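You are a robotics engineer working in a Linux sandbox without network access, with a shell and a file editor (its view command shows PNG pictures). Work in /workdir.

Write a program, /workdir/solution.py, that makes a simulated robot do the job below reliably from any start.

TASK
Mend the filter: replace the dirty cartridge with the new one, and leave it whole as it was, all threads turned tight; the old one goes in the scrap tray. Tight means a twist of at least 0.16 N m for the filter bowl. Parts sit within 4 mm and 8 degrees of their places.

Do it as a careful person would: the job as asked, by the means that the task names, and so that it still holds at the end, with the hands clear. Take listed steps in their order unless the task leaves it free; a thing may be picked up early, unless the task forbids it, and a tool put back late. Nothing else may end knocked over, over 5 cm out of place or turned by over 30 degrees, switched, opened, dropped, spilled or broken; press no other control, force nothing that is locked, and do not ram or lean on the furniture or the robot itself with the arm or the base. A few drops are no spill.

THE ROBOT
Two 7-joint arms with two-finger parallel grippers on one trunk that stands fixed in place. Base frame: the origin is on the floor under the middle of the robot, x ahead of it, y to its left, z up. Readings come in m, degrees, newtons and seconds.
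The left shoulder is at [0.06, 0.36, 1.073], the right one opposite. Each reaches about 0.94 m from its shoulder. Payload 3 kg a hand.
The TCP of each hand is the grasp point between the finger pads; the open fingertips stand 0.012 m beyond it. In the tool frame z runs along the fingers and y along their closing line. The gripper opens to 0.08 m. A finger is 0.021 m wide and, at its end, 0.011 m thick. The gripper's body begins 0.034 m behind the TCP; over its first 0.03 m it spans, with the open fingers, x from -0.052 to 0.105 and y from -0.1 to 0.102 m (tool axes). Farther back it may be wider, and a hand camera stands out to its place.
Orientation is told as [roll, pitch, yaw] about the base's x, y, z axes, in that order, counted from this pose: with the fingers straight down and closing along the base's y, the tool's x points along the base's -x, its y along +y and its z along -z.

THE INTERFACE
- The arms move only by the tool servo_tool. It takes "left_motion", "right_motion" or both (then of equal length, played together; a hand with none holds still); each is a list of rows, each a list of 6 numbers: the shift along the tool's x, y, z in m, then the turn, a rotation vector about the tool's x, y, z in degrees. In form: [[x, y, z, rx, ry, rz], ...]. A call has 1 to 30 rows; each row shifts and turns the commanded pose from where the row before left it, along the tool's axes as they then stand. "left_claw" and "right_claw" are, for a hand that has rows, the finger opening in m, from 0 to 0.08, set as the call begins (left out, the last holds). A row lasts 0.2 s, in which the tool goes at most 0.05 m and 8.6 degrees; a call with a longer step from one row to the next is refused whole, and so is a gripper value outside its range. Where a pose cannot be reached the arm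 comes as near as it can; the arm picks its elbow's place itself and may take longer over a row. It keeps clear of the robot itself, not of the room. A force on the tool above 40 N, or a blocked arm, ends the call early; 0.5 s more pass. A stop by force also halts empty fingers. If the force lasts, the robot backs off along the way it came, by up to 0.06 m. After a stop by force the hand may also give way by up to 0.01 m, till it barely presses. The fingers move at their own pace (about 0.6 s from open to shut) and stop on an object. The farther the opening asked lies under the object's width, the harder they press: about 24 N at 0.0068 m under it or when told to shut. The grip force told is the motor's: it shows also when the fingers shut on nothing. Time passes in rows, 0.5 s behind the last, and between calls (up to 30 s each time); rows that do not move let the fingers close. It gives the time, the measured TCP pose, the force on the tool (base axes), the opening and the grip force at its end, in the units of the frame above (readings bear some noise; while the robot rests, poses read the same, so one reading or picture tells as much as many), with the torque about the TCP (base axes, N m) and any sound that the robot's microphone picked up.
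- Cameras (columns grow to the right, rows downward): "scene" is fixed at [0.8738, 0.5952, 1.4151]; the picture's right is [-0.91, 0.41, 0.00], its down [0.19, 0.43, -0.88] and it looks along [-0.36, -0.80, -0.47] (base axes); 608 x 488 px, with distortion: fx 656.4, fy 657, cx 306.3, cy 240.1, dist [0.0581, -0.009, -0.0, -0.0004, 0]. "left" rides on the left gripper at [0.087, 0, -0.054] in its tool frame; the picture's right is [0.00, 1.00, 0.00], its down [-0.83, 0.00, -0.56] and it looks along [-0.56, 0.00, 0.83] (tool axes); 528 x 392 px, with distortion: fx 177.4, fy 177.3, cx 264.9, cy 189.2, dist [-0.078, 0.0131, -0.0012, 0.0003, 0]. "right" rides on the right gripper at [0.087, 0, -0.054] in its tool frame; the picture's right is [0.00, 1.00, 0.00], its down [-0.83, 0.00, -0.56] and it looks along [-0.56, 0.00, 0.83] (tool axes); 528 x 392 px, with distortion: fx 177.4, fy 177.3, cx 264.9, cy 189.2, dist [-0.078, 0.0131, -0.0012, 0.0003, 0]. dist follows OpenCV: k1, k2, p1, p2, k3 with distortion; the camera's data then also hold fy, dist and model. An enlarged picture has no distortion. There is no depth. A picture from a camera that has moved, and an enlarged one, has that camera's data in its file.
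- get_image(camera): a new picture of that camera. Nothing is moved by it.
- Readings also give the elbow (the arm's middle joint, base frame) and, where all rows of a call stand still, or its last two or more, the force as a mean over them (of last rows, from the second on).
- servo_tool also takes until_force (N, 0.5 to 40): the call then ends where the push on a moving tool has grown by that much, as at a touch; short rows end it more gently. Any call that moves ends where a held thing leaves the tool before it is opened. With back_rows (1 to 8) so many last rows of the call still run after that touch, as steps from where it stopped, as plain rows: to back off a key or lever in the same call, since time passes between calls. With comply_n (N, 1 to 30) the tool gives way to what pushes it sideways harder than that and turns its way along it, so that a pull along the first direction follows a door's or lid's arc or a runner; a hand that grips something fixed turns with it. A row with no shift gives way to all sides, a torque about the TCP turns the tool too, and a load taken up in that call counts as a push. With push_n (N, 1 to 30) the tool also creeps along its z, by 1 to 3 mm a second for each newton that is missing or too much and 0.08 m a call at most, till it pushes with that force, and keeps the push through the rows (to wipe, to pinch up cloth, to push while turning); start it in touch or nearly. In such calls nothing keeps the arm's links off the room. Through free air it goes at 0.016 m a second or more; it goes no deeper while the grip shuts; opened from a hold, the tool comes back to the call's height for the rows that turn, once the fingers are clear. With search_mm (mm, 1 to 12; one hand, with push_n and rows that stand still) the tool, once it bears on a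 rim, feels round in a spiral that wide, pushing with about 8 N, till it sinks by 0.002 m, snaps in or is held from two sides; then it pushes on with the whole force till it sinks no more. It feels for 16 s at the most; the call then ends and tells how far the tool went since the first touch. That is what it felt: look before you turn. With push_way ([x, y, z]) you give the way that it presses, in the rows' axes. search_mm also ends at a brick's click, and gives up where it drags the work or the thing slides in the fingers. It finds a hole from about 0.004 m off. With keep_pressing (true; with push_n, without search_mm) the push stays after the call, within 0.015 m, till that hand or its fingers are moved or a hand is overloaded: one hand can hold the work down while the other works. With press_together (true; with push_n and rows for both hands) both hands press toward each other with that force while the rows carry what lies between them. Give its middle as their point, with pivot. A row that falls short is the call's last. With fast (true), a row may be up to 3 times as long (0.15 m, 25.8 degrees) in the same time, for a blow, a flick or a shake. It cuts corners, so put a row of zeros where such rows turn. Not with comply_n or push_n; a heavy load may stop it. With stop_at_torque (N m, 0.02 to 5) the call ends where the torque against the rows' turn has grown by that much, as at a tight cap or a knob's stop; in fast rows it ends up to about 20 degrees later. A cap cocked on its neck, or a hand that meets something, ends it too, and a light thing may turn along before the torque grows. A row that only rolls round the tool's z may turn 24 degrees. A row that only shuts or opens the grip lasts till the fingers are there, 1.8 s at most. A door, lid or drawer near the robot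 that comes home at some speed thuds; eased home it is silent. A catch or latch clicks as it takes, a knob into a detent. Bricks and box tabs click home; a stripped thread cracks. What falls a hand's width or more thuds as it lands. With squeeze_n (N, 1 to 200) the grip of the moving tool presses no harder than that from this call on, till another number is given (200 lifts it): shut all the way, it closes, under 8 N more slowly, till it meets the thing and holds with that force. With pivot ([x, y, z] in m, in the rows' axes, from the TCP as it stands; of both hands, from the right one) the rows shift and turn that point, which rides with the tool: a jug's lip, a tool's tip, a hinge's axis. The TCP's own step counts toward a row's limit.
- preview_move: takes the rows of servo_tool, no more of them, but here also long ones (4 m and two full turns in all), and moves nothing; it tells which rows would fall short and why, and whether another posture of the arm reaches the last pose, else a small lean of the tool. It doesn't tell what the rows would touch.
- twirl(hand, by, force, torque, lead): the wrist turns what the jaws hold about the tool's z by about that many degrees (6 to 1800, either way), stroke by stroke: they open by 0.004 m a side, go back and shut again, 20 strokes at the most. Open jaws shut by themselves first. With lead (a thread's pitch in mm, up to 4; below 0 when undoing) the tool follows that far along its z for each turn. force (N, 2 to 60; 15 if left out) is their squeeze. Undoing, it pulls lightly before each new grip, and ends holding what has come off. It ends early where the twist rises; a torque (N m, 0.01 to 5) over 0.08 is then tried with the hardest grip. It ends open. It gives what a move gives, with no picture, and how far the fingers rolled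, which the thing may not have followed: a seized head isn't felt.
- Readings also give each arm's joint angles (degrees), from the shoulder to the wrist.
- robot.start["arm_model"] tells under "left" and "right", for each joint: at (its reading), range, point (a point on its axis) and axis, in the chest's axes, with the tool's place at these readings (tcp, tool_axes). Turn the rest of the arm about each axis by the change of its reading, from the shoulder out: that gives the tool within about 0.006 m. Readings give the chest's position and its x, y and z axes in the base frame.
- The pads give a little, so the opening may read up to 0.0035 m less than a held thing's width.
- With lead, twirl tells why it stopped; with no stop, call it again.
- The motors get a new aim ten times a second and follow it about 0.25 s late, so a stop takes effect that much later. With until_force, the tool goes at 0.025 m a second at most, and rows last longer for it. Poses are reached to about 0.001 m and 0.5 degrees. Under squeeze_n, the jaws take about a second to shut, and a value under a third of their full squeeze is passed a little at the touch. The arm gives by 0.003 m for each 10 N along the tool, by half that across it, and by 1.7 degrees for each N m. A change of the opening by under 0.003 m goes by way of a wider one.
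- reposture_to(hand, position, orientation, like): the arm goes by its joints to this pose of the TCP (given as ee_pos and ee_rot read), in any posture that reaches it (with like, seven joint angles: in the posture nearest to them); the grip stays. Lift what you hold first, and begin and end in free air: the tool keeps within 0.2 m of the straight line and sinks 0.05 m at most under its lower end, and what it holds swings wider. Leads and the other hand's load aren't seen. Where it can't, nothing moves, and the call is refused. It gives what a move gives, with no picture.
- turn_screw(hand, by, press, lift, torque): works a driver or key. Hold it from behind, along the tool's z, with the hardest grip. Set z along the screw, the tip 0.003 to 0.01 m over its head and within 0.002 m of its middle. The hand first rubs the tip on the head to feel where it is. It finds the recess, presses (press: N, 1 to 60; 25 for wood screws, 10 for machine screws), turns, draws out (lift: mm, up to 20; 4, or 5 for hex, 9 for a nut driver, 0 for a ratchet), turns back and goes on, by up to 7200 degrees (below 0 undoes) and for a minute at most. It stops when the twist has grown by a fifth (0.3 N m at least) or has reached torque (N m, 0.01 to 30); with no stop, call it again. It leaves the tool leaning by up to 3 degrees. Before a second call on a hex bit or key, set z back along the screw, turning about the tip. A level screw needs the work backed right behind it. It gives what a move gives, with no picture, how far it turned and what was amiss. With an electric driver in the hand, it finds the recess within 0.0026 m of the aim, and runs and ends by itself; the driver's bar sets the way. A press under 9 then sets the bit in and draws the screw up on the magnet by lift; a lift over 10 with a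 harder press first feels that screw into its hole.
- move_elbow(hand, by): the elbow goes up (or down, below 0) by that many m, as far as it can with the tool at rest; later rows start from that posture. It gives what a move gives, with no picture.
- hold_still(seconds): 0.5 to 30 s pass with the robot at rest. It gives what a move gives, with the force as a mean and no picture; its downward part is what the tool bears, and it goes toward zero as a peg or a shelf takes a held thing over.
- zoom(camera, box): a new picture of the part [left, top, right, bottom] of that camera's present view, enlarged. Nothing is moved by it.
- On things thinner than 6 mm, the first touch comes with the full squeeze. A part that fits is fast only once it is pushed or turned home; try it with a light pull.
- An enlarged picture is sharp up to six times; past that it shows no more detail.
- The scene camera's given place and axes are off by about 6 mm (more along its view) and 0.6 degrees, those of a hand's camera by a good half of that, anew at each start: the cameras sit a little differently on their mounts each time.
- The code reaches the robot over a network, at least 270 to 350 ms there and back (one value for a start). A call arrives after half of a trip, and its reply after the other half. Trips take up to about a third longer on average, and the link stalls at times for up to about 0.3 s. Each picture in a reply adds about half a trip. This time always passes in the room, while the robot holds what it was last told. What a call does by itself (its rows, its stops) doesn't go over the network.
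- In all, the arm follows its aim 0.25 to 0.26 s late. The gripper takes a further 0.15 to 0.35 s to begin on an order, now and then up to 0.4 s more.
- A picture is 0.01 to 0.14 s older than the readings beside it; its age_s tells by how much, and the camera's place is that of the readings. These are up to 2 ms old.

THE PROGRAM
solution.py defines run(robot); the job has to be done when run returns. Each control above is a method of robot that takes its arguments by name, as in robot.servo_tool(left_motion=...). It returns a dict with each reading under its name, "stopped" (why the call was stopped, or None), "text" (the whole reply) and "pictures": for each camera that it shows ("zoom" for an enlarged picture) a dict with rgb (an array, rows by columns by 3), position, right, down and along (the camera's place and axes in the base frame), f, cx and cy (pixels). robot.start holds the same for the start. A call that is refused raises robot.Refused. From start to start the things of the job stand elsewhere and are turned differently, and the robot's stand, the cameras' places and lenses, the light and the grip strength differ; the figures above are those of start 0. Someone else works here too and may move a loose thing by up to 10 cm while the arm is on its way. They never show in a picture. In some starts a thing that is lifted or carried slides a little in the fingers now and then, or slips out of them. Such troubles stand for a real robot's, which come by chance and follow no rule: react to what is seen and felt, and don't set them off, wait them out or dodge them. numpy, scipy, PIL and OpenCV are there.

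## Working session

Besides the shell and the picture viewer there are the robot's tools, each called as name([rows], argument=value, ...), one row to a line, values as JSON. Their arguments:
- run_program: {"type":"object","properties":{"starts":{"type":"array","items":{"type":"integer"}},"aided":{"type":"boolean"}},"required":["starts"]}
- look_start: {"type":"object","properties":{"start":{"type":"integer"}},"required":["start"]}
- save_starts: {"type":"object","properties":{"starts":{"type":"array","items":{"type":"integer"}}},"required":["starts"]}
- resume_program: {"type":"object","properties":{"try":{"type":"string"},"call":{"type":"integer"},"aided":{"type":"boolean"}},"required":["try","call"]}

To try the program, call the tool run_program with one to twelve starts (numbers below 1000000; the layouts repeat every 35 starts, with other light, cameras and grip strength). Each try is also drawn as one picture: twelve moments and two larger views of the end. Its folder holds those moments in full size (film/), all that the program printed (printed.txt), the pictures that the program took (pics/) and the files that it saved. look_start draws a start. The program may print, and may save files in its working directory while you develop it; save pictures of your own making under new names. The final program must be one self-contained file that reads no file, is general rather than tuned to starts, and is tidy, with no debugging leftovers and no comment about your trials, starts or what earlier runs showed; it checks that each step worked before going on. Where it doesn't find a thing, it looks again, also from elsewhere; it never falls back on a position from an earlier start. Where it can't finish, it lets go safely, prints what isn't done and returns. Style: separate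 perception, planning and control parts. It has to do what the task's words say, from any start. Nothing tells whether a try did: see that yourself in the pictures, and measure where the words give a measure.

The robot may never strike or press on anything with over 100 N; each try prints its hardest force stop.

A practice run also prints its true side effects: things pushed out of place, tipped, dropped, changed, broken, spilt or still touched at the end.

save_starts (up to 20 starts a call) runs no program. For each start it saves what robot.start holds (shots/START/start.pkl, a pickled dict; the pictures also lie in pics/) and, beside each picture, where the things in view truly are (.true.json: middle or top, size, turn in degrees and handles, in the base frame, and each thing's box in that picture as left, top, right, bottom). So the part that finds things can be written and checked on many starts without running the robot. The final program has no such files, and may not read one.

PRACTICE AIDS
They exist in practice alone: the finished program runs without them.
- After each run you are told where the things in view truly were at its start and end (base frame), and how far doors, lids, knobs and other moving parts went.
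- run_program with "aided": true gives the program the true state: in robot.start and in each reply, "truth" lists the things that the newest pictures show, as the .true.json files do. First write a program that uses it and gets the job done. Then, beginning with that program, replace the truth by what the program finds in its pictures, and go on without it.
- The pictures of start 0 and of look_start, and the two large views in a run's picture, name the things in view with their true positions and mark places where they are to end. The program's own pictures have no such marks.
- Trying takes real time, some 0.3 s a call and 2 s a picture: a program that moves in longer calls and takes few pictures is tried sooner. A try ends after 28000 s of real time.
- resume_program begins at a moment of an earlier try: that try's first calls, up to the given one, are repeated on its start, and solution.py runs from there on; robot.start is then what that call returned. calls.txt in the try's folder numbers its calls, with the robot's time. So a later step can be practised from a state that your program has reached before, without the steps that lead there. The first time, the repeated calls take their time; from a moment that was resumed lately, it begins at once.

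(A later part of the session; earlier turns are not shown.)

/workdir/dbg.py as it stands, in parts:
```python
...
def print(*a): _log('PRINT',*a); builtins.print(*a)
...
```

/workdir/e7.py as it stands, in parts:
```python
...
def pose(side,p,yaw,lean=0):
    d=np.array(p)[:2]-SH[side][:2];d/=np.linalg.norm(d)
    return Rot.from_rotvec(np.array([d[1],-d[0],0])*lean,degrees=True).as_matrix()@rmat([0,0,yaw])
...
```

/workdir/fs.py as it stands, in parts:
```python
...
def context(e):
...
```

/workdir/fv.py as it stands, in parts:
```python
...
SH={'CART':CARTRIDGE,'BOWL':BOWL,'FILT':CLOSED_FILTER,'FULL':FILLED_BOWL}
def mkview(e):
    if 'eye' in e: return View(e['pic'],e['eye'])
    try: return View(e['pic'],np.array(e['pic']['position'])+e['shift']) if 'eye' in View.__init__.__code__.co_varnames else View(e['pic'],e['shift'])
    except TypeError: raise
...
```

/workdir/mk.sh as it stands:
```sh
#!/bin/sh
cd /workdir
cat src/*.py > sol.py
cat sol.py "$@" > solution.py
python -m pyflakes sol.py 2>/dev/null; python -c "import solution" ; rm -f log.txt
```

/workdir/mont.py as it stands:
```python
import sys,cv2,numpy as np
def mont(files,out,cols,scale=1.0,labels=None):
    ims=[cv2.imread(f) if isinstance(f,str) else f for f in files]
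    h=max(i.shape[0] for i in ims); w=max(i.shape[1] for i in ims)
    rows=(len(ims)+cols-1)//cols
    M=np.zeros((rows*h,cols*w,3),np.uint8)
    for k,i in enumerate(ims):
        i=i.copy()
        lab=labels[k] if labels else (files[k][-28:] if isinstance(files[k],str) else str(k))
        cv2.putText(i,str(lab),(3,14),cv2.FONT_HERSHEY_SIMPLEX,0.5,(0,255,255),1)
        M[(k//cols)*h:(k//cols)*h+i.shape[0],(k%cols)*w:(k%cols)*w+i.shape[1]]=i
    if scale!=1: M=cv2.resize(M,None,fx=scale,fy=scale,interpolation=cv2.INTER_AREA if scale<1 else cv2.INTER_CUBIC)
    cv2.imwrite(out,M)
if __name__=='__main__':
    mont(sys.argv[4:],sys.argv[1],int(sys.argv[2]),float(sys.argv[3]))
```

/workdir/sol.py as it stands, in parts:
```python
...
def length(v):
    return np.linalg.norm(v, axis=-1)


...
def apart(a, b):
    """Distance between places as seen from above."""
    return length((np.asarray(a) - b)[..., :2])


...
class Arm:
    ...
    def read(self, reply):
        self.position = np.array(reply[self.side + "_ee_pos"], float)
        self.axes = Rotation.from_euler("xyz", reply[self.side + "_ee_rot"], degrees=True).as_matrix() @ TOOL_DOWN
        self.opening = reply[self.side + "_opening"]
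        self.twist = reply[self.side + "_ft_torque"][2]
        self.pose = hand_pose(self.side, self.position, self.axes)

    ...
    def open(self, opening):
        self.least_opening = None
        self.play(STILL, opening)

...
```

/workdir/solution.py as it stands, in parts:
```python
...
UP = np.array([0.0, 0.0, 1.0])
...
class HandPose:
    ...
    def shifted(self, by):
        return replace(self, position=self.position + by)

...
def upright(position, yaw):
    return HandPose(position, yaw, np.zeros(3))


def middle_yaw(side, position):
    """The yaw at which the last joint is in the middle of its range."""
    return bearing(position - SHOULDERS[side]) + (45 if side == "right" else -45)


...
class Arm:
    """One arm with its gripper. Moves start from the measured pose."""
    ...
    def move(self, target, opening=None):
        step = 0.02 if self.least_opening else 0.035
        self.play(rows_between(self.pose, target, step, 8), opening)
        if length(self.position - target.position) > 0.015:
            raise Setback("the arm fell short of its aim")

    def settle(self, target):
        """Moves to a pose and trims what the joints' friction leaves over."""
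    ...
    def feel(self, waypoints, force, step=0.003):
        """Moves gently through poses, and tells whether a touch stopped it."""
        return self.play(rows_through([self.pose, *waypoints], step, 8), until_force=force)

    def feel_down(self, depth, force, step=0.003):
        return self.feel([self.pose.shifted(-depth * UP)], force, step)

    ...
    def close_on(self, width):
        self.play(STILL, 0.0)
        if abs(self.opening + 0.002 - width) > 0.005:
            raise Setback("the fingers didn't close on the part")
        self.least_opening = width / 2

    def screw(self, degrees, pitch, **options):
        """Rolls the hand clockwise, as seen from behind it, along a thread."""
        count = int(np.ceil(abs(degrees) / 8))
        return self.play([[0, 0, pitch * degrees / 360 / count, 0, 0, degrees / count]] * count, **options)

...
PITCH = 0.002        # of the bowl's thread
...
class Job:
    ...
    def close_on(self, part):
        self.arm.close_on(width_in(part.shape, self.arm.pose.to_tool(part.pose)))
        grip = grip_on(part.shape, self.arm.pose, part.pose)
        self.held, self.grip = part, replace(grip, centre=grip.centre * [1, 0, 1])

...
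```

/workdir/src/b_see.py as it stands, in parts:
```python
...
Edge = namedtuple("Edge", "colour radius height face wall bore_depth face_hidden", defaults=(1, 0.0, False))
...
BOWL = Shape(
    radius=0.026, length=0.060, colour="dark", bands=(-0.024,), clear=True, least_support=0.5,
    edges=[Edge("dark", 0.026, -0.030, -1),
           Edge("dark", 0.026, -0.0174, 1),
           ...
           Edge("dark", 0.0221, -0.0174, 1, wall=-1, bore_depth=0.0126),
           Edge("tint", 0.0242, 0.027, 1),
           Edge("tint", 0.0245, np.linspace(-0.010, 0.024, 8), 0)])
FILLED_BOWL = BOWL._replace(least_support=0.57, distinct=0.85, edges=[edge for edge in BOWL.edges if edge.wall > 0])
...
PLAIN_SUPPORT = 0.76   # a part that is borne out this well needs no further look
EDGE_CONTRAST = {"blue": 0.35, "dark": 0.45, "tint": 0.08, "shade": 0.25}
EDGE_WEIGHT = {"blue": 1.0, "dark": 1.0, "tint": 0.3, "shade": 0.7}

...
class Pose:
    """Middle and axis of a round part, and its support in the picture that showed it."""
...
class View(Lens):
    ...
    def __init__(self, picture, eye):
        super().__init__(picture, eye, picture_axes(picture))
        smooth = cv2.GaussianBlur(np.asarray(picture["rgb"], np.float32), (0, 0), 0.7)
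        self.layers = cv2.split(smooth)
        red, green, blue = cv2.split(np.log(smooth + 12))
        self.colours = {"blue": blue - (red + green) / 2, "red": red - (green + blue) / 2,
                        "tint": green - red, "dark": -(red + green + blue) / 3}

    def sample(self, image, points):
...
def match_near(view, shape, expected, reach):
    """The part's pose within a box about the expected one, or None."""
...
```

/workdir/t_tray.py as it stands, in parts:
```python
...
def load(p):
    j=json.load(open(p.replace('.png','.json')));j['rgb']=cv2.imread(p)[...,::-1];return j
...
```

```bash
cd /workdir && cat > lg.sh <<'E'
#!/bin/sh
# lg.sh RUN from-pattern nlines
cat runs/$1/log.txt | grep -v "settle\|camera_shift\|find_tray\|pleats" | grep -v "match_near.*\-> None" | sed -n "/$2/,\$p" | head -${3:-50} | sed 's/match_near View//; s/  */ /g' | cut -c1-${4:-270}
E
chmod +x lg.sh; echo == 7; ./lg.sh 019_start7 DROP 42; echo == 10; ./lg.sh 019_start10 DROP 30; echo == 19; ./lg.sh 019_start19 DROP 30
```

```text
== 7
[123 258] DROP bowl H([650.8 -77.1 997.2] yaw 105 lean [ -0.5 -32.7]) 0.6563172636759339
[125 262] PRINT Setback: dropped on purpose.
[125 262] >> make_safe filter[615 18 880]t180y156 dirty [ 547 -115 876]t0y-106 cartri[ 690 -116 910]t0y113
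[126 263] >> review [bowl,dirty cartridge,new cartridge] filter[615 18 880]t180y156 dirty [ 547 -115 876]t0y-106 cartri[ 690 -116 910]t0y113
[130 268] CART P([ 547.3 -115.2 876.8] tilt 0.5 hd 117 s 0.99) [0.014 0.014 0.014] -> P([ 546.3 -115.1 876.9] tilt 0.2 hd 33 s 1.00) filter[615 18 880]t180y156 dirty [ 547 -115 876]t0y-106 cartri[ 690 -116 910]t0y113 
[131 268] CART P([ 691. -116. 910.] tilt 0.8 hd 174 s 1.00) [0.014 0.014 0.014] -> P([ 690.3 -116. 910.3] tilt 0.7 hd 23 s 0.99) filter[615 18 880]t180y156 dirty [ 547 -115 876]t0y-106 cartri[ 690 -116 910]t0y113 
[136 268] BOWL P([614.8 17.1 880.8] tilt 0.0 hd -90 s 0.68) [0.006 0.006 0.006] -> P([615. 18.2 879.6] tilt 179.5 hd -165 s 0.89) filter[615 18 880]t180y156 dirty [ 547 -115 876]t0y-106 cartri[ 690 -116 910]t0y113 
[137 268] BOWL P([615.4 18.3 927.6] tilt 0.5 hd 15 s 0.00) [0.004 0.004 0.004] -> P([615.2 18.2 927.3] tilt 0.4 hd 70 s 0.80) filter[615 18 880]t180y156 dirty [ 547 -115 876]t0y-106 cartri[ 690 -116 910]t0y113 
[137 268] search bowl -> P([615. 18.2 879.6] tilt 179.5 hd -165 s 0.89) 
[137 268] >> move_aside bowl filter[615 18 880]t180y156 dirty [ 547 -115 876]t0y-106 cartri[ 690 -116 910]t0y113
[138 268] choose [..1116] -> O(2.4 H([615. 18.2 878.6] yaw 90 lean [ 0. -0.]) 0.070) 
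[140 298] BOWL P([615. 18.2 879.6] tilt 179.5 hd -165 s 0.89) [0.016 0.016 0.016] -> P([615.3 17. 881.6] tilt 179.5 hd -64 s 0.92) filter[615 18 880]t180y156 dirty [ 547 -115 876]t0y-106 cartri[ 690 -116 910]t0y113 
[142 305] feel [H([615.3 17. 915.6] yaw 90 lean [ 0. -0.]),H([615.3 17. 880.6] yaw 90 lean [ 0. -0.])] -> False H([615.6 16.2 878.5] yaw 90 lean [0.2 0. ]) op 0.0696
[143 305] BOWL P([615.3 17. 881.6] tilt 179.5 hd -64 s 0.92) [0.008 0.008 0.008] -> P([615.5 18.5 880.5] tilt 179.3 hd -71 s 0.59) filter[615 18 880]t180y156 dirty [ 547 -115 876]t0y-106 cartri[ 690 -116 910]t0y113 
[147 312] close_on 0.0520 -> None H([615.1 17.3 879.9] yaw 90 lean [-0. 0.4]) op 0.0511
[148 314] feel [H([615.1 17.3 887.9] yaw 90 lean [-0. 0.4])] 6 0.0020 -> False H([614.7 18.6 888.2] yaw 90 lean [0.1 0.4]) op 0.0511
[148 314] pull_free -> True H([614.7 18.6 888.2] yaw 90 lean [0.1 0.4]) op 0.0511
[149 316] >> put_aside filter[614 18 983]t180y156 dirty [ 547 -115 876]t0y-106 cartri[ 690 -116 910]t0y113
[149 316] free_spots [0.6136 0.0171 0.982 ] -> [[ 0.6178 -0.0109 0.8508],[ 0.5778 -0.0029 0.8508],[0.5298 0.0211 0.8508],[0.6578 0.0051 0.8508]] 
[150 316] choose [..72] -> O(60.5 H([577.9 -2.6 879.1] yaw 75 lean [0.6 0.5]) 0.070) 
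[153 323] feel [H([577.9 -2.5 868.3] yaw 75 lean [0.5 0.3])] 4 0.0030 -> True H([579.7 -3. 879.3] yaw 75 lean [0.5 0.3]) op 0.0511
[156 326] BOWL P([579.6 -3.3 881. ] tilt 179.8 hd -24 s 0.92) [0.012 0.012 0.012] -> P([580.2 -3.1 880.6] tilt 179.7 hd -79 s 0.91) filter[580 -3 880]t180y141 dirty [ 547 -115 876]t0y-106 cartri[ 690 -116 910]t0y113 
[156 326] >> move_aside bowl filter[580 -3 880]t180y141 dirty [ 547 -115 876]t0y-106 cartri[ 690 -116 910]t0y113
[157 326] choose [..1116] -> O(2.4 H([580.2 -3.1 879.6] yaw 75 lean [ 0. -0.]) 0.070) 
[159 330] BOWL P([580.2 -3.1 880.6] tilt 179.7 hd -79 s 0.91) [0.016 0.016 0.016] -> P([580.2 -3.7 881.1] tilt 179.5 hd -73 s 0.90) filter[580 -3 880]t180y141 dirty [ 547 -115 876]t0y-106 cartri[ 690 -116 910]t0y113 
[161 337] feel [H([580.2 -3.7 915.1] yaw 75 lean [ 0. -0.]),H([580.2 -3.7 880.1] yaw 75 lean [ 0. -0.])] -> False H([582.4 -4.4 879.5] yaw 75 lean [0.1 0.2]) op 0.0704
[162 337] BOWL P([580.2 -3.7 881.1] tilt 179.5 hd -73 s 0.90) [0.008 0.008 0.008] -> P([580.6 -2.6 880.7] tilt 179.3 hd -102 s 0.66) filter[580 -3 880]t180y141 dirty [ 547 -115 876]t0y-106 cartri[ 690 -116 910]t0y113 
[167 345] close_on 0.0520 -> None H([579.9 -3.5 880.6] yaw 75 lean [-0.3 -0.6]) op 0.0516
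[168 347] feel [H([579.9 -3.5 888.6] yaw 75 lean [-0.3 -0.6])] 6 0.0020 -> False H([580. -3.4 888.6] yaw 75 lean [-0.3 -0.6]) op 0.0516
[168 347] pull_free -> True H([580. -3.4 888.6] yaw 75 lean [-0.3 -0.6]) op 0.0516
[169 349] >> put_aside filter[580 -4 982]t180y141 dirty [ 547 -115 876]t0y-106 cartri[ 690 -116 910]t0y113
[169 349] free_spots [ 0.58 -0.0043 0.9824] -> [[ 0.6178 -0.0109 0.8508],[ 0.5778 -0.0029 0.8508],[0.5298 0.0211 0.8508],[0.6578 0.0051 0.8508]] 
[170 349] choose [..72] -> O(60.5 H([577.8 -2.8 880.3] yaw 75 lean [ 0.2 -0.4]) 0.070) 
[173 356] feel [H([578.8 -1. 869.7] yaw 75 lean [ 0.2 -0.4])] 4 0.0030 -> True H([ 5.778e+02 -7.000e-01 8.805e+02] yaw 75 lean [ 0.2 -0.4]) op 0.0515
[176 359] BOWL P([ 5.778e+02 -8.000e-01 8.810e+02] tilt 180.0 hd -168 s 0.90) [0.012 0.012 0.012] -> P([578.2 -1.2 880.8] tilt 179.6 hd -73 s 0.90) filter[578 -1 880]t180y141 dirty [ 547 -115 876]t0y-106 cartri[ 690 -116 910]t0y113 
[176 359] >> move_aside bowl filter[578 -1 880]t180y141 dirty [ 547 -115 876]t0y-106 cartri[ 690 -116 910]t0y113
[177 359] choose [..1115] -> O(2.4 H([578.2 -1.2 879.8] yaw 75 lean [ 0. -0.]) 0.070) 
[179 362] BOWL P([578.2 -1.2 880.8] tilt 179.6 hd -73 s 0.90) [0.016 0.016 0.016] -> P([578.1 -1.2 880.6] tilt 179.7 hd -85 s 0.87) filter[578 -1 880]t180y141 dirty [ 547 -115 876]t0y-106 cartri[ 690 -116 910]t0y113 
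[184 373] feel [H([578.1 -1.2 914.6] yaw 75 lean [ 0. -0.]),H([578.1 -1.2 879.6] yaw 75 lean [ 0. -0.])] -> False H([577.3 -1.1 879.2] yaw 75 lean [ 0.1 -0.2]) op 0.0702
[185 373] BOWL P([578.1 -1.2 880.6] tilt 179.7 hd -85 s 0.87) [0.008 0.008 0.008] -> P([ 5.780e+02 -1.000e-01 8.808e+02] tilt 179.3 hd -95 s 0.65) filter[578 -1 880]t180y141 dirty [ 547 -115 876]t0y-106 cartri[ 690 -116 910]t0y113 
[188 378] close_on 0.0520 -> None H([ 5.779e+02 -8.000e-01 8.802e+02] yaw 75 lean [-0.1 0.1]) op 0.0513
[189 380] feel [H([ 5.779e+02 -8.000e-01 8.882e+02] yaw 75 lean [-0.1 0.1])] 6 0.0020 -> False H([ 5.780e+02 -6.000e-01 8.871e+02] yaw 75 lean [-0.1 0.1]) op 0.0513
== 10
[59 149] DROP bowl H([ 689.4 -115.6 998.9] yaw 159 lean [ 2.3 -4.7]) 0.0
[61 153] PRINT Setback: dropped on purpose.
[61 153] >> make_safe filter[ 690 -115 914]t0y-69 dirty [ 690 -115 910]t0y-90 cartri[692 -23 872]t0y-111
[62 154] >> review [bowl,dirty cartridge,new cartridge] filter[ 690 -115 914]t0y-69 dirty [ 690 -115 910]t0y-90 cartri[692 -23 872]t0y-111
[66 160] CART P([ 689.5 -115. 911.2] tilt 0.0 hd 0 s 0.00) [0.014 0.014 0.014] -> P([ 690.5 -114.4 910.7] tilt 0.3 hd -10 s 0.95) filter[ 690 -115 914]t0y-69 dirty [ 690 -115 910]t0y-90 cartri[692 -23 872]t0y-111 
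[67 160] CART P([691.4 -22.2 872.9] tilt 0.4 hd 13 s 1.00) [0.014 0.014 0.014] -> P([691.8 -21.6 872.5] tilt 0.4 hd 20 s 0.98) filter[ 690 -115 914]t0y-69 dirty [ 690 -115 910]t0y-90 cartri[692 -23 872]t0y-111 
[70 160] FULL P([ 689.5 -115. 912.2] tilt 0.0 hd 0 s 0.66) [0.006 0.006 0.006] -> P([ 689.9 -114.5 915.2] tilt 0.2 hd 122 s 0.88) filter[ 690 -115 914]t0y-69 dirty [ 690 -115 910]t0y-90 cartri[692 -23 872]t0y-111 
[70 160] search bowl -> P([ 689.9 -114.5 915.2] tilt 0.2 hd 122 s 0.88) 
[70 160] >> take_off_bowl filter[ 690 -115 914]t0y-69 dirty [ 690 -115 910]t0y-90 cartri[692 -23 872]t0y-111
[73 175] feel [H([ 689.5 -115. 955.2] yaw -26 lean [0. 0.]),H([ 689.5 -115. 920.2] yaw -26 lean [0. 0.])] -> False H([ 689.9 -115.5 919.2] yaw -26 lean [ 0.1 -0.2]) op 0.0799
[78 182] close_on 0.0520 -> None H([ 689.4 -114.9 920. ] yaw -26 lean [-0.1 -0. ]) op 0.0483
[79 183] TEXT servo_tool ['stopped in row 3 (right hand): the torque grew by the amount asked; the commanded pose is now the measured one']
[79 183] screw -185 0.0020 -> True H([ 689.5 -115. 920. ] yaw -18 lean [-0. -0.1]) op 0.0496
[79 183] PRINT Stopped: the bowl is seized.
[79 183] >> make_safe filter[ 690 -115 914]t0y-74 dirty [ 690 -115 910]t0y-90 cartri[692 -23 872]t0y-111
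[80 185] feel [H([ 689.5 -115. 928. ] yaw -18 lean [-0. -0.1])] 6 0.0020 -> True H([ 689.5 -115. 920. ] yaw -18 lean [-0. -0.1]) op 0.0496
[81 186] pull_free -> False H([ 689.5 -115. 920. ] yaw -18 lean [-0. -0.1]) op 0.0496
[84 190] PRINT Not done: dirty cartridge into the scrap tray; new cartridge into the filter; bowl on and tight.
[84 190] END filter[ 690 -115 914]t0y-74 dirty [ 690 -115 910]t0y-90 cartri[692 -23 872]t0y-111
[84 190] hose 90.0
== 19
[110 224] DROP new cartridge H([690.6 -15.6 968.2] yaw -75 lean [-6. 23.1]) 1.0
[112 228] PRINT Setback: dropped on purpose.
[112 228] >> make_safe filter[ 554 -111 880]t0y-86 dirty [538 16 876]t0y-150 cartri[622 -13 872]t180y-150
[113 229] TEXT servo_tool ['left hand out of reach, approached as far as the arm can: row 1 (row 1: the arm is stretched; short by 0.009 m and 0.0 degrees)']
[113 229] PRINT Setback: the arm fell short of its aim.
[113 229] >> make_safe filter[ 554 -111 880]t0y-86 dirty [538 16 876]t0y-150 cartri[622 -13 872]t180y-150
[114 230] TEXT servo_tool ['left hand out of reach, approached as far as the arm can: row 1 (row 1: the arm is stretched; short by 0.02 m and 0.0 degrees)']
[114 230] PRINT Setback: the arm fell short of its aim.
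[114 230] >> make_safe filter[ 554 -111 880]t0y-86 dirty [538 16 876]t0y-150 cartri[622 -13 872]t180y-150
[115 231] TEXT servo_tool ['left hand out of reach, approached as far as the arm can: row 1 (row 1: the arm is stretched; short by 0.018 m and 0.0 degrees)']
[115 231] PRINT Setback: the arm fell short of its aim.
[115 231] PRINT Stopped: the hand can't get clear.
[115 231] >> make_safe filter[ 554 -111 880]t0y-86 dirty [538 16 876]t0y-150 cartri[622 -13 872]t180y-150
[116 232] TEXT servo_tool ['left hand out of reach, approached as far as the arm can: row 1 (row 1: the arm is stretched; short by 0.011 m and 0.0 degrees)']
[116 232] >> make_safe filter[ 554 -111 880]t0y-86 dirty [538 16 876]t0y-150 cartri[622 -13 872]t180y-150
[117 234] TEXT servo_tool ['left hand out of reach, approached as far as the arm can: row 1 (row 1: the arm is stretched; short by 0.022 m and 0.0 degrees)']
[117 234] PRINT Stopped: the arm fell short of its aim.
[117 234] PRINT Not done: new cartridge into the filter; bowl on and tight.
[117 234] END filter[ 554 -111 880]t0y-86 dirty [538 16 876]t0y-150 cartri[622 -13 872]t180y-150
[117 234] hose 90.0grep: warning: stray \ before -
grep: warning: stray \ before -
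grep: warning: stray \ before -
```

```bash
cd /workdir && sed -i 's/\\-> None/-> None/' lg.sh; ./lg.sh 019_start13 DROP 14; grep "search bowl\|>> move\|choose\|PRINT" runs/019_start13/log.txt | cut -c1-150 | sed -n '8,50p'; echo; tail -8 runs/019_start6/log.txt | cut -c1-250
```

```text
[139 275] DROP bowl H([ 486.4 -70.4 1003.8] yaw 195 lean [25.3 17.4]) 0.0
[140 277] TEXT servo_tool ['heard: thud, thud, thud']
[141 279] PRINT Setback: dropped on purpose.
[141 279] >> make_safe filter[452 17 30]t0y-28 dirty [518 57 876]t0y-44 cartri[639 -16 910]t0y150
[142 280] >> review [bowl,dirty cartridge,new cartridge] filter[452 17 30]t0y-28 dirty [518 57 876]t0y-44 cartri[639 -16 910]t0y150
[146 287] CART P([518.8 56.1 876.8] tilt 0.4 hd -138 s 1.00) [0.014 0.014 0.014] -> P([518.2 57.3 875.9] tilt 0.4 hd 49 s 1.00) filter[452 17 30]t0y-28 dirty [518 57 876]t0y-44 cartri[639 -16 910]t0y150 
[147 287] CART P([639.5 -15.6 910.6] tilt 0.8 hd 180 s 0.99) [0.014 0.014 0.014] -> P([639.8 -15.2 909.5] tilt 0.6 hd 16 s 1.00) filter[452 17 30]t0y-28 dirty [518 57 876]t0y-44 cartri[639 -16 910]t0y150 
[154 287] BOWL P([493.2 78.1 876.7] tilt 90.0 hd -15 s 0.52) [0.006 0.006 0.006] -> P([493.5 78.3 869.8] tilt 92.7 hd -13 s 0.50) filter[452 17 30]t0y-28 dirty [518 57 876]t0y-44 cartri[639 -16 910]t0y150 
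[162 287] BOWL P([532.2 61.1 896. ] tilt 112.0 hd -90 s 0.54) [0.006 0.006 0.006] -> P([533.3 59.2 895.8] tilt 119.1 hd -103 s 0.51) filter[452 17 30]t0y-28 dirty [518 57 876]t0y-44 cartri[639 -16 910]t0y150 
[163 287] BOWL P([542.6 100.1 919.1] tilt 60.9 hd 77 s 0.00) [0.004 0.004 0.004] -> P([544.3 115.9 889.8] tilt 61.7 hd 77 s 0.80) filter[452 17 30]t0y-28 dirty [518 57 876]t0y-44 cartri[639 -16 910]t0y150 
[163 287] search bowl -> P([544.3 115.9 889.8] tilt 61.7 hd 77 s 0.80) 
[163 287] >> move_aside bowl filter[452 17 30]t0y-28 dirty [518 57 876]t0y-44 cartri[639 -16 910]t0y150
[164 287] choose [..346] -> O(2.4 H([544.5 120.5 896.1] yaw 70 lean [ -4.6 -12.3]) 0.070) 
[166 349] BOWL P([544.3 115.9 889.8] tilt 61.7 hd 77 s 0.80) [0.016 0.016 0.016] -> P([551.8 134. 844.5] tilt 68.6 hd 77 s 0.74) filter[452 17 30]t0y-28 dirty [518 57 876]t0y-44 cartri[639 -16 910]t0y150 
[141 279] PRINT Setback: dropped on purpose.
[163 287]    search bowl -> P([544.3 115.9 889.8] tilt 61.7 hd 77 s 0.80)  
[163 287] >> move_aside bowl filter[452  17  30]t0y-28 dirty [518  57 876]t0y-44 cartri[639 -16 910]t0y150
[164 287]    choose [..346] -> O(2.4 H([544.5 120.5 896.1] yaw 70 lean [ -4.6 -12.3]) 0.070)  
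[166 349] PRINT Setback: no pose of the hand fits there.
[188 354]    search bowl -> P([551.4 115.4 887. ] tilt 61.6 hd 77 s 0.74)  
[211 413]    search bowl -> P([511.   42.2 875.4] tilt 92.8 hd 77 s 0.55)  
[214 473] >> move_aside bowl filter[452  17  30]t0y-28 dirty [518  57 876]t0y-44 cartri[639 -16 910]t0y150
[214 473] PRINT Setback: no pose of the hand fits there.
[234 478]    search bowl -> P([545.9 112.8 893.2] tilt 61.8 hd 77 s 0.81)  
[234 478] >> move_aside bowl filter[452  17  30]t0y-28 dirty [518  57 876]t0y-44 cartri[639 -16 910]t0y150
[235 478]    choose [..348] -> O(2.4 H([546.  117.4 899.5] yaw 70 lean [ -4.6 -12.4]) 0.070)  
[238 538]    choose [..361] -> O(7.6 H([560.8 140.2 867.8] yaw 77 lean [-5.9  1.3]) 0.070)  
[240 541] PRINT Setback: the bowl is no longer where it was.
[261 546]    search bowl -> P([493.4  76.4 870.7] tilt 93.0 hd -13 s 0.52)  
[282 607]    search bowl -> P([511.4  42.4 876.1] tilt 93.0 hd 77 s 0.56)  
[298 666]    search bowl -> P([552.9  69.1 870.5] tilt 97.1 hd 167 s 0.51)  
[315 721]    search bowl -> None  
[334 781]    search bowl -> P([518.3  44.8 890.4] tilt 134.5 hd 167 s 0.62)  
[350 833]    search bowl -> P([352.5 -93.9 887.9] tilt 96.1 hd 180 s 0.54)  
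[350 833] >> move_aside bowl filter[452  17  30]t0y-28 dirty [518  57 876]t0y-44 cartri[639 -16 910]t0y150
[351 833]    choose [..773] -> O(26.8 H([526.6  42.9 898.8] yaw -13 lean [1.4 5.8]) 0.070)  
[353 890] PRINT Setback: the bowl is no longer where it was.
[374 895]    search bowl -> P([495.1  69.9 886.4] tilt 93.4 hd -13 s 0.52)  
[396 954]    search bowl -> P([511.6  43.1 876.3] tilt 93.0 hd 77 s 0.55)  
[413 1018]    search bowl -> P([551.3  67.  876.9] tilt 96.8 hd 167 s 0.52)  
[430 1074]    search bowl -> None  
[449 1130]    search bowl -> P([550.9  37.  921.8] tilt 47.5 hd -13 s 0.56)  
[462 1182]    search bowl -> P([504.1 116.6 890.5] tilt 45.4 hd 77 s 0.80)  
[462 1182] >> move_aside bowl filter[452  17  30]t0y-28 dirty [518  57 876]t0y-44 cartri[639 -16 910]t0y150
[463 1182]    choose [..439] -> O(2.8 H([506.  124.9 898.9] yaw 77 lean [-5.8  1.4]) 0.070)  
[465 1222] PRINT Setback: the bowl is no longer where it was.
[483 1227]    search bowl -> P([545.7 119.4 882.3] tilt 61.9 hd 77 s 0.78)  
[483 1227] >> move_aside bowl filter[452  17  30]t0y-28 dirty [518  57 876]t0y-44 cartri[639 -16 910]t0y150
[484 1227]    choose [..348] -> O(2.4 H([546.7 123.7 888.6] yaw 77 lean [0. 0.]) 0.070)  
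[487 1285]    choose [..355] -> O(4.8 H([547.4 137.  866.5] yaw 77 lean [-5.8  1.3]) 0.070)  
[489 1288] PRINT Setback: no pose of the hand fits there.
[511 1294]    search bowl -> P([495.7  75.2 876.9] tilt 93.4 hd -13 s 0.52)  
[514 1362] >> move_aside bowl filter[452  17  30]t0y-28 dirty [518  57 876]t0y-44 cartri[639 -16 910]t0y150
[514 1362] PRINT Setback: no pose of the hand fits there.
[520 1371] >> move_aside bowl filter[452  17  30]t0y-28 dirty [518  57 876]t0y-44 cartri[639 -16 910]t0y150
[520 1371] PRINT Setback: no pose of the hand fits there.
[526 1379] >> move_aside bowl filter[452  17  30]t0y-28 dirty [518  57 876]t0y-44 cartri[639 -16 910]t0y150

[237 483] >> review [bowl,dirty cartridge,new cartridge] filter[653  74 880]t0y125 dirty [593 -65 876]t0y-105 cartri[741 -16 910]t179y-167
[239 486]    find_tray View [ 0.7396 -0.0149  0.8505] -> Tray([ 0.593 -0.063  0.855] [0.058 0.049] True)  
[240 486]    match_near View FULL P([739.8 -15.1 911.5] tilt 0.5 hd -10 s 0.93) [0.014 0.014 0.014] -> P([741.  -14.8 907.1] tilt 1.1 hd -165 s 0.89) filter[653  74 880]t0y125 dirty [593 -65 876]t0y-105 cartri[741 -16 910]t179y-167 
[241 486]    match_near View CART P([592.2 -64.7 876.5] tilt 0.4 hd -31 s 0.97) [0.014 0.014 0.014] -> P([592.  -64.2 876.3] tilt 0.3 hd 5 s 0.99) filter[653  74 880]t0y125 dirty [593 -65 876]t0y-105 cartri[741 -16 910]t179y-167 
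[242 486]    match_near View CART P([740.4 -15.5 910.2] tilt 0.6 hd -10 s 0.92) [0.014 0.014 0.014] -> P([740.1 -15.8 909.9] tilt 0.7 hd -6 s 0.98) filter[653  74 880]t0y125 dirty [593 -65 876]t0y-105 cartri[741 -16 910]t179y-167 
[242 486] PRINT The filter is mended.
[242 486] END filter[653  74 880]t0y125 dirty [593 -65 876]t0y-105 cartri[741 -16 910]t179y-167
[242 486] hose 90.0
```

View /workdir/runs/019_start13/film.png

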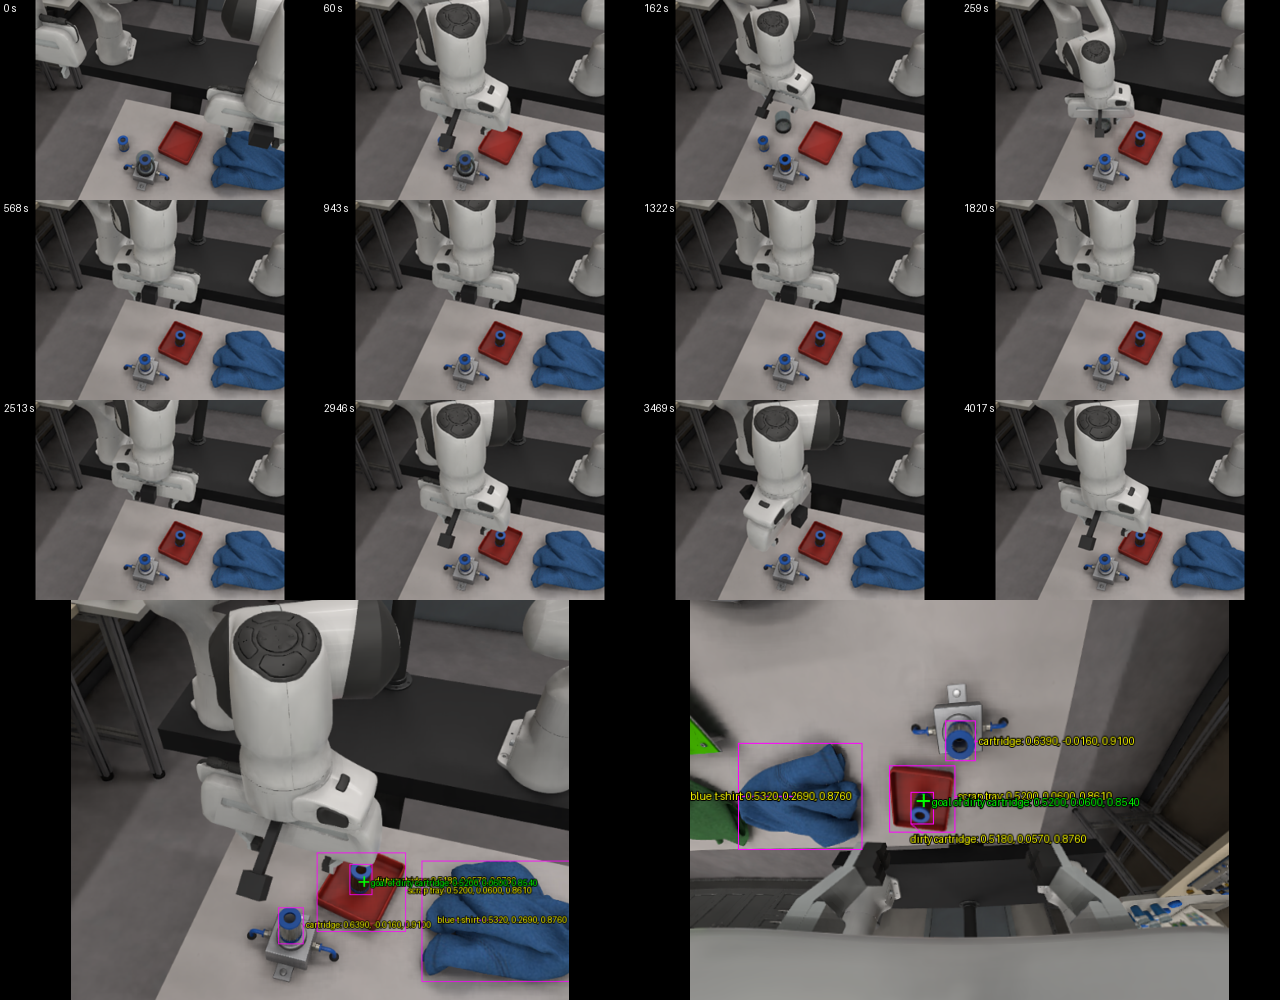

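View /workdir/runs/019_start6/film.png

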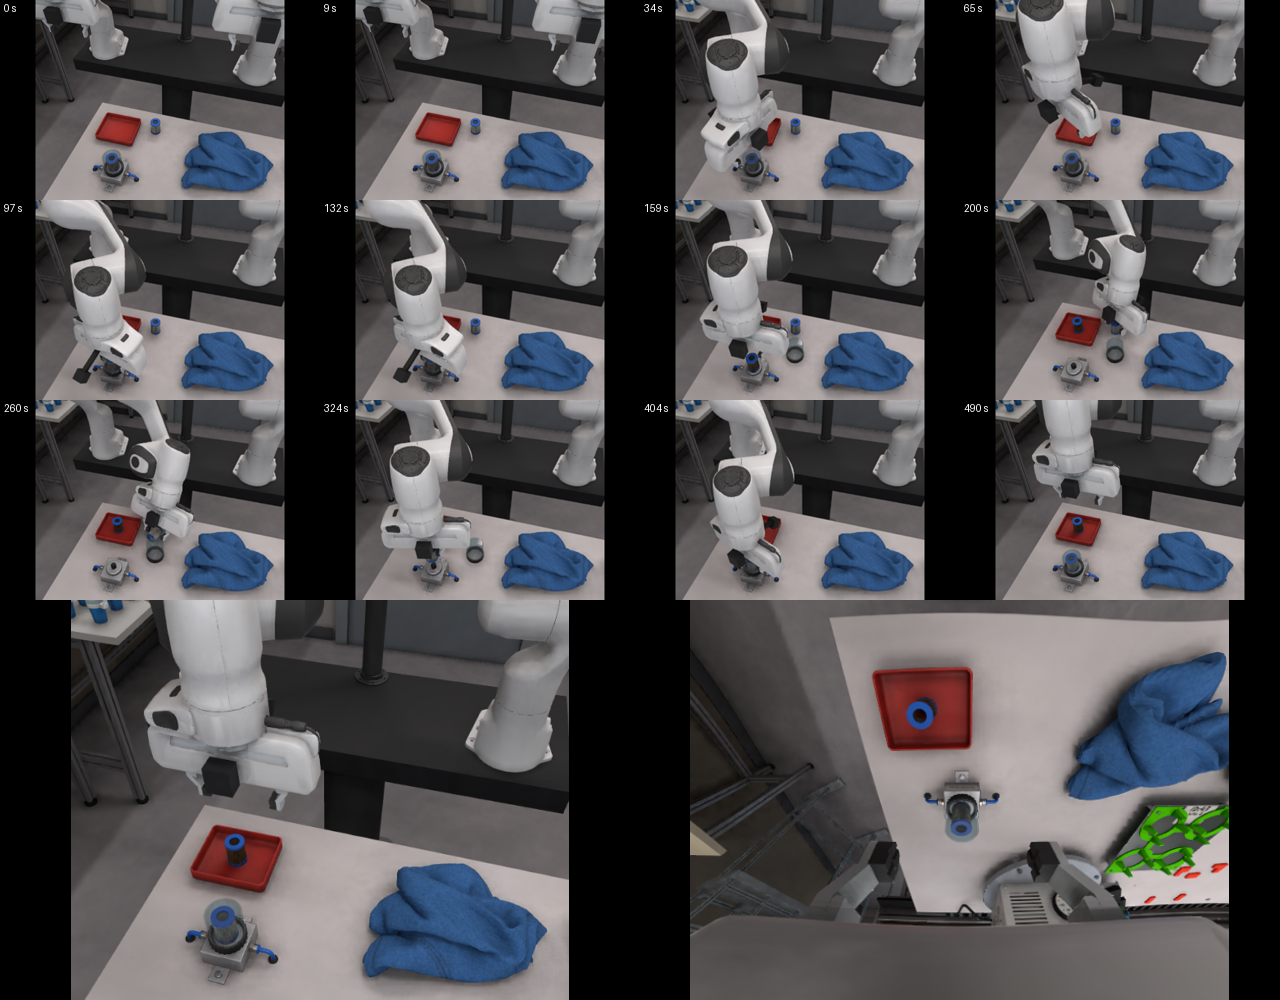

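```bash
cd /workdir && cat fv.py; python fv.py 019_start13 163 166 234 462 350 282 | tail -8
```

```text
import pickle,sys,glob
from sol import *
import sol
from mont import mont
SH={'CART':CARTRIDGE,'BOWL':BOWL,'FILT':CLOSED_FILTER,'FULL':FILLED_BOWL}
def mkview(e):
    if 'eye' in e: return View(e['pic'],e['eye'])
    try: return View(e['pic'],np.array(e['pic']['position'])+e['shift']) if 'eye' in View.__init__.__code__.co_varnames else View(e['pic'],e['shift'])
    except TypeError: raise
def draw(view,pic,shape,pose,col=(0,255,0),img=None):
    img=pic['rgb'][...,::-1].copy() if img is None else img
    if pose is not None:
        for c,p,n,s in outline(shape,view.eye,pose.centre[None],pose.axis[None],64):
            for u in view.pixels(p[s]): cv2.circle(img,(int(round(u[0])),int(round(u[1]))),1,col,-1)
    return img
def fit(img,w=400,h=330):
    s=min(w/img.shape[1],h/img.shape[0]);return cv2.resize(img,None,fx=s,fy=s,interpolation=cv2.INTER_AREA)
if __name__=='__main__':
    D=pickle.load(open(sys.argv[1]+'/fits.pkl','rb'));calls=[int(a) for a in sys.argv[2:]]
    ims=[];labs=[]
    for e in D:
        if e['call'] in calls:
            v=mkview(e);r=e['result']
            im=draw(v,e['pic'],SH[e['shape']],r and Pose(r[0],r[1]))
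            ims.append(fit(im));labs.append(f"{e['call']} {e['shape']} {r and round(r[2],2)}")
    mont(ims,'v/fv.png',min(4,len(ims)),1,labs)Traceback (most recent call last):
  File "/workdir/fv.py", line 19, in <module>
    D=pickle.load(open(sys.argv[1]+'/fits.pkl','rb'));calls=[int(a) for a in sys.argv[2:]]
                  ~~~~^^^^^^^^^^^^^^^^^^^^^^^^^^^^^^
FileNotFoundError: [Errno 2] No such file or directory: '019_start13/fits.pkl'
```

```bash
cd /workdir && python fv.py runs/019_start13 163 166 234 462 350 282 154 162
```

```text
(no output)
```

View /workdir/v/fv.png

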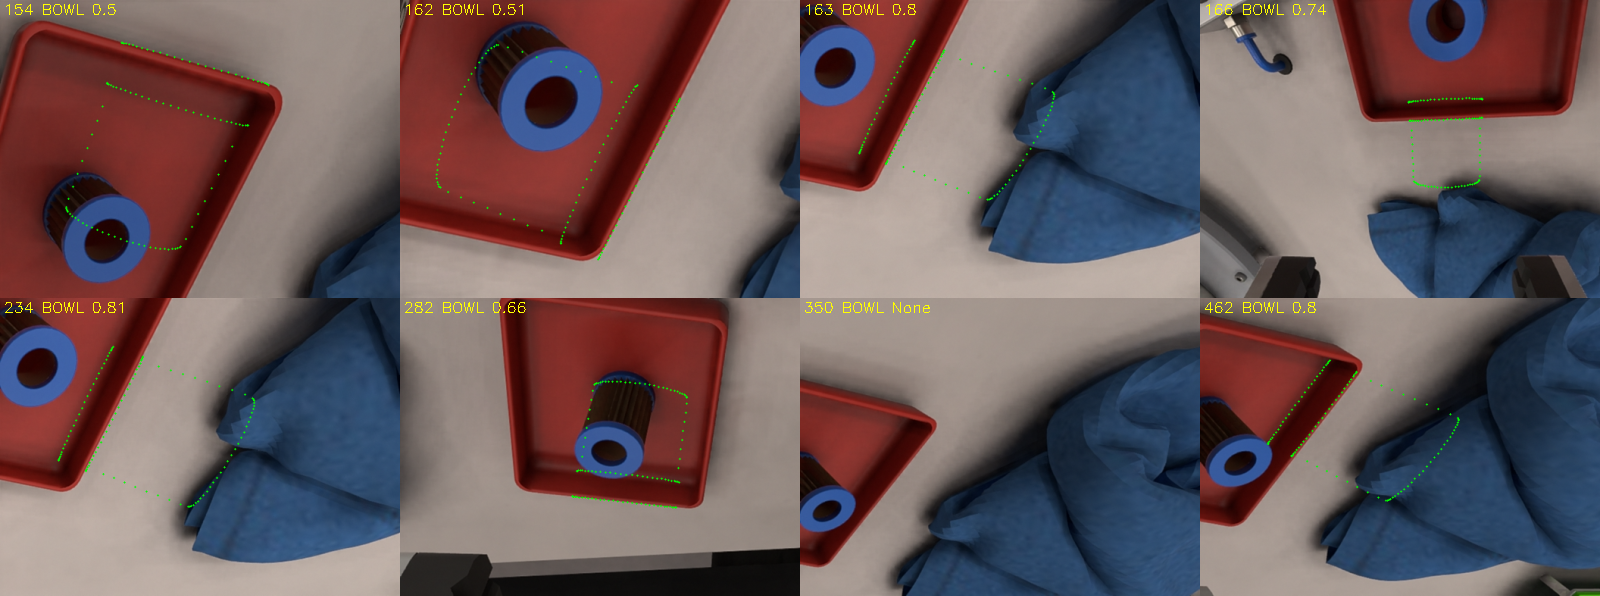

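```bash
cd /workdir && cat > fb.py <<'E'
# refit stored bowl pictures: true ones and phantoms
import pickle,sys,glob,time
from multiprocessing import Pool
import fs,sol
from fs import *
from fv import mkview,SH
def job(d):
    out=[]
    D=pickle.load(open(d+'/fits.pkl','rb'));fs.FOOT=F=np.array(D[0]['truth']['filter bowl']['centre'])
    for i,e in enumerate(D):
        if e['shape']=='CART' or ('019_start6' in d and e['call']>130) or ('019_start7' in d and e['call']>200): continue
        t=e['truth']['filter bowl'];tc=np.array(t['centre']);ex=Pose(*e['expected'])
        true=length(tc-ex.centre)<0.022 and abs(ex.tilt-t['tilt'])<25
        if not true and (not e['result'] or e['call']>600): continue
        sh=SH[e['shape']]
        k=context(e)+(' fallen' if t['tilt']>30 else '') if true else 'phantom '+e['shape']+(' mirrored' if length(tc-ex.centre)<0.06 else '')
        r=match_near(mkview(e),sh._replace(least_support=0.2),ex,np.broadcast_to(e['reach'],3))
        out.append((k,(r.support,apart(r.centre,tc)*1000,(r.centre[2]-tc[2])*1000,d[5:],e['call']) if r else (0,0,0,d[5:],e['call'])))
    return out
if __name__=='__main__':
    S={};t0=time.time()
    with Pool(2) as P:
        for o in P.map(job,sorted(sum([glob.glob(a) for a in sys.argv[1:]],[])),1):
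            for k,x in o:S.setdefault(k,[]).append(x)
    for k in sorted(S):
        a=np.array([x[:3] for x in S[k]]);ok=a[:,0]>0
        if k.startswith('phantom'):
            print(f"{k:26s} n {len(a):3d} max/90%/med {a[:,0].max():.2f} {np.percentile(a[:,0],90):.2f} {np.median(a[:,0]):.2f}",' '.join(f'{x[3]}:{x[4]}' for x in sorted(S[k])[::-1][:4]));continue
        print(f"{k:26s} n {len(a):3d} miss {(~ok).sum():2d} sup {a[ok,0].min():.2f} {np.percentile(a[ok,0],10):.2f} {np.median(a[ok,0]):.2f} xy {np.median(a[ok,1]):.1f} {a[ok,1].max():.1f} z {a[ok,2].mean():.1f} {abs(a[ok,2]).max():.1f}",' '.join(f'{x[3]}:{x[4]}' for x in S[k] if x[0]==0 or x[1]>3 or abs(x[2])>3.5)[:70])
    print(time.time()-t0)
E
./mk.sh; python fb.py 'runs/015*' 'runs/016*' 'runs/019*'
python - <<'E'
def sub(f,a,b,n=1):
    s=open(f).read();assert s.count(a)==n,(f,a,s.count(a));open(f,'w').write(s.replace(a,b))
B='src/b_see.py'
sub(B,'colour="dark"','colour="black"')
sub(B,'Edge("dark"','Edge("black"',4)
sub(B,'"dark": 0.45','"black": 0.45')
sub(B,'"dark": 1.0','"black": 1.0')
sub(B,'''        self.colours = {"blue": blue - (red + green) / 2, "red": red - (green + blue) / 2,
                        "tint": green - red, "dark": -(red + green + blue) / 3}
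''','''        most, least = np.maximum.reduce([red, green, blue]), np.minimum.reduce([red, green, blue])
        self.colours = {"blue": blue - (red + green) / 2, "red": red - (green + blue) / 2, "tint": green - red,
                        "dark": -(red + green + blue) / 3, "black": -most - 0.7 * (most - least)}
''')
sub(B,'''           Edge("tint", 0.0242, 0.027, 1),
''','''           Edge("black", 0.026, np.linspace(-0.028, -0.020, 4), 0),
           Edge("tint", 0.0242, 0.027, 1),
''')
E
./mk.sh; python fb.py 'runs/015*' 'runs/016*' 'runs/019*'
```

```text
BOWL held                  n  20 miss  0 sup 0.62 0.75 0.86 xy 0.6 3.2 z -0.1 3.8 019_start13:134
BOWL held over             n  66 miss  0 sup 0.73 0.80 0.89 xy 0.6 1.5 z 0.3 2.4 
BOWL table far             n  47 miss  0 sup 0.91 0.92 0.94 xy 0.9 2.5 z -0.0 2.1 
BOWL table far fallen      n  30 miss  0 sup 0.91 0.91 0.95 xy 2.2 6.3 z -1.8 4.2 015_start17:130 015_start17:135 015_start17:159 015_start17:171 015_st
BOWL table low             n  19 miss  0 sup 0.80 0.82 0.87 xy 0.6 1.0 z 0.5 1.5 
BOWL table low fallen      n   6 miss  0 sup 0.59 0.62 0.73 xy 0.8 1.0 z 0.5 1.2 
BOWL table near            n  38 miss  0 sup 0.67 0.87 0.92 xy 0.6 1.7 z -0.1 1.5 
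BOWL table near fallen     n  11 miss  0 sup 0.85 0.87 0.91 xy 0.7 2.5 z 0.9 2.2 
FILT seated far            n  10 miss  0 sup 0.84 0.86 0.89 xy 7.5 19.5 z 4.3 15.0 015_start1:3 015_start17:3 015_start2:3 015_start28:3 015_start3:3 016
FILT seated near           n 114 miss  0 sup 0.74 0.78 0.84 xy 3.6 6.4 z 0.2 8.2 015_start1:10 015_start1:12 015_start1:14 015_start1:16 015_start1:18 
FULL held over low         n  27 miss  0 sup 0.65 0.73 0.78 xy 0.5 1.7 z 0.4 1.7 
FULL seated far            n  25 miss  0 sup 0.62 0.76 0.91 xy 1.2 9.6 z -0.7 6.2 016_start28:240 016_start28:241
FULL seated near           n  24 miss  0 sup 0.69 0.78 0.86 xy 0.5 6.9 z 1.2 27.9 016_start28:283
phantom BOWL               n  80 max/90%/med 0.81 0.78 0.55 019_start13:347 019_start13:214 019_start13:574 019_start13:234
phantom BOWL mirrored      n   8 max/90%/med 0.89 0.88 0.82 019_start7:136 019_start12:109 019_start12:73 016_start17:142
phantom FILT               n   1 max/90%/med 0.89 0.89 0.89 015_start0:3
phantom FILT mirrored      n  13 max/90%/med 0.95 0.93 0.90 015_start15:3 016_start5:3 015_start5:3 019_start11:3
phantom FULL mirrored      n   2 max/90%/med 0.62 0.62 0.60 016_start28:280 016_start28:281
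457.92770886421204
Still running in the background as job /tmp/bash_jobs.1000/58d2c676e03b (pid 4926).
```

```bash
cd /workdir; J=/tmp/bash_jobs.1000/58d2c676e03b; for i in $(seq 1 55); do [ -f $J/rc ] && break; sleep 10; done; cat $J/rc; tail -20 $J/stdout; cat $J/stderr
```

```text
0
457.92770886421204
BOWL held                  n  20 miss  0 sup 0.62 0.84 0.91 xy 0.6 2.5 z 0.2 2.1 
BOWL held over             n  66 miss  0 sup 0.85 0.88 0.93 xy 0.6 1.4 z 0.5 2.6 
BOWL table far             n  47 miss  0 sup 0.90 0.92 0.95 xy 1.0 1.8 z 0.4 2.0 
BOWL table far fallen      n  30 miss  0 sup 0.91 0.93 0.95 xy 3.8 8.9 z -2.5 6.0 015_start17:130 015_start17:141 015_start17:147 015_start17:153 015_st
BOWL table low             n  19 miss  0 sup 0.81 0.83 0.87 xy 0.6 1.0 z 0.7 1.7 
BOWL table low fallen      n   6 miss  0 sup 0.65 0.66 0.76 xy 0.8 1.0 z 0.7 1.5 
BOWL table near            n  38 miss  0 sup 0.67 0.87 0.93 xy 0.6 1.6 z 0.2 1.6 
BOWL table near fallen     n  11 miss  0 sup 0.91 0.93 0.95 xy 0.7 2.5 z 0.9 1.8 
FILT seated far            n  10 miss  0 sup 0.85 0.87 0.90 xy 7.4 20.1 z 5.0 16.4 015_start1:3 015_start17:3 015_start2:3 015_start28:3 015_start3:3 016
FILT seated near           n 114 miss  0 sup 0.75 0.79 0.84 xy 3.6 6.5 z 0.3 8.1 015_start1:10 015_start1:12 015_start1:14 015_start1:16 015_start1:18 
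FULL held over low         n  27 miss  0 sup 0.72 0.75 0.80 xy 0.5 2.1 z 0.7 2.6 
FULL seated far            n  25 miss  0 sup 0.71 0.81 0.97 xy 1.1 10.2 z -0.2 5.2 016_start28:240 016_start28:241
FULL seated near           n  24 miss  0 sup 0.66 0.81 0.88 xy 0.6 6.6 z 0.2 2.1 016_start28:283
phantom BOWL               n  80 max/90%/med 0.53 0.46 0.34 016_start28:236 016_start28:253 019_start13:346 016_start28:234
phantom BOWL mirrored      n   8 max/90%/med 0.96 0.91 0.85 019_start7:136 019_start12:109 019_start12:73 019_start7:137
phantom FILT               n   1 max/90%/med 0.90 0.90 0.90 015_start0:3
phantom FILT mirrored      n  13 max/90%/med 0.95 0.93 0.90 015_start15:3 016_start5:3 015_start5:3 019_start11:3
phantom FULL mirrored      n   2 max/90%/med 0.57 0.56 0.51 016_start28:280 016_start28:281
393.7772972583771
```

```bash
cd /workdir && sed -i 's/clear=True, least_support=0.5,/clear=True, least_support=0.55,/' src/b_see.py && ./mk.sh && cat >> solution.py <<'E'

def run(robot):
    side='right';arm=Arm(robot,side)
    def state(tag):
        r=robot.hold_still(seconds=0.5);arm.read(r);p=robot.get_image(camera='scene')
        print(tag,'hand z',round(arm.position[2]*1000,1),'yaw',round(arm.pose.yaw),'F',r[side+'_ft_force'],'Tz',arm.twist,[(t['centre'][2],t['tilt'],t['yaw']) for t in p.get('truth',[]) if t['name']=='filter bowl'])
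    c=np.array([0.69,-0.115,0.919]);yaw=middle_yaw(side,c)
    state('start')
    arm.move(upright(c+0.09*UP,yaw),0.08);arm.feel([upright(c,yaw)],6,0.005);arm.settle(upright(c,yaw));arm.close_on(0.052)
    def pull(f):
        s=arm.pose;st=arm.feel([s.shifted(0.008*UP)],f,0.002);state(f' pull {f} stop {st}');free=not st and arm.position[2]>s.position[2]+0.004
        if not free: arm.move(s)
        return free
    def turn_(d): state(f' turn {d} stop {arm.screw(d,PITCH,stop_at_torque=0.4)}')
    for trial in range(4):
        state(f'trial {trial}')
        free=pull(6)
        if not free: turn_(-30);free=pull(6) or pull(12)
        for d in (15,40,90):
            if free:break
            turn_(d);turn_(-d-20);free=pull(6)
        if not free: return
        arm.settle(upright(c+0.008*UP,yaw));arm.feel_down(0.016,5+2*trial,0.002)
E
```

```text
(no output)
```

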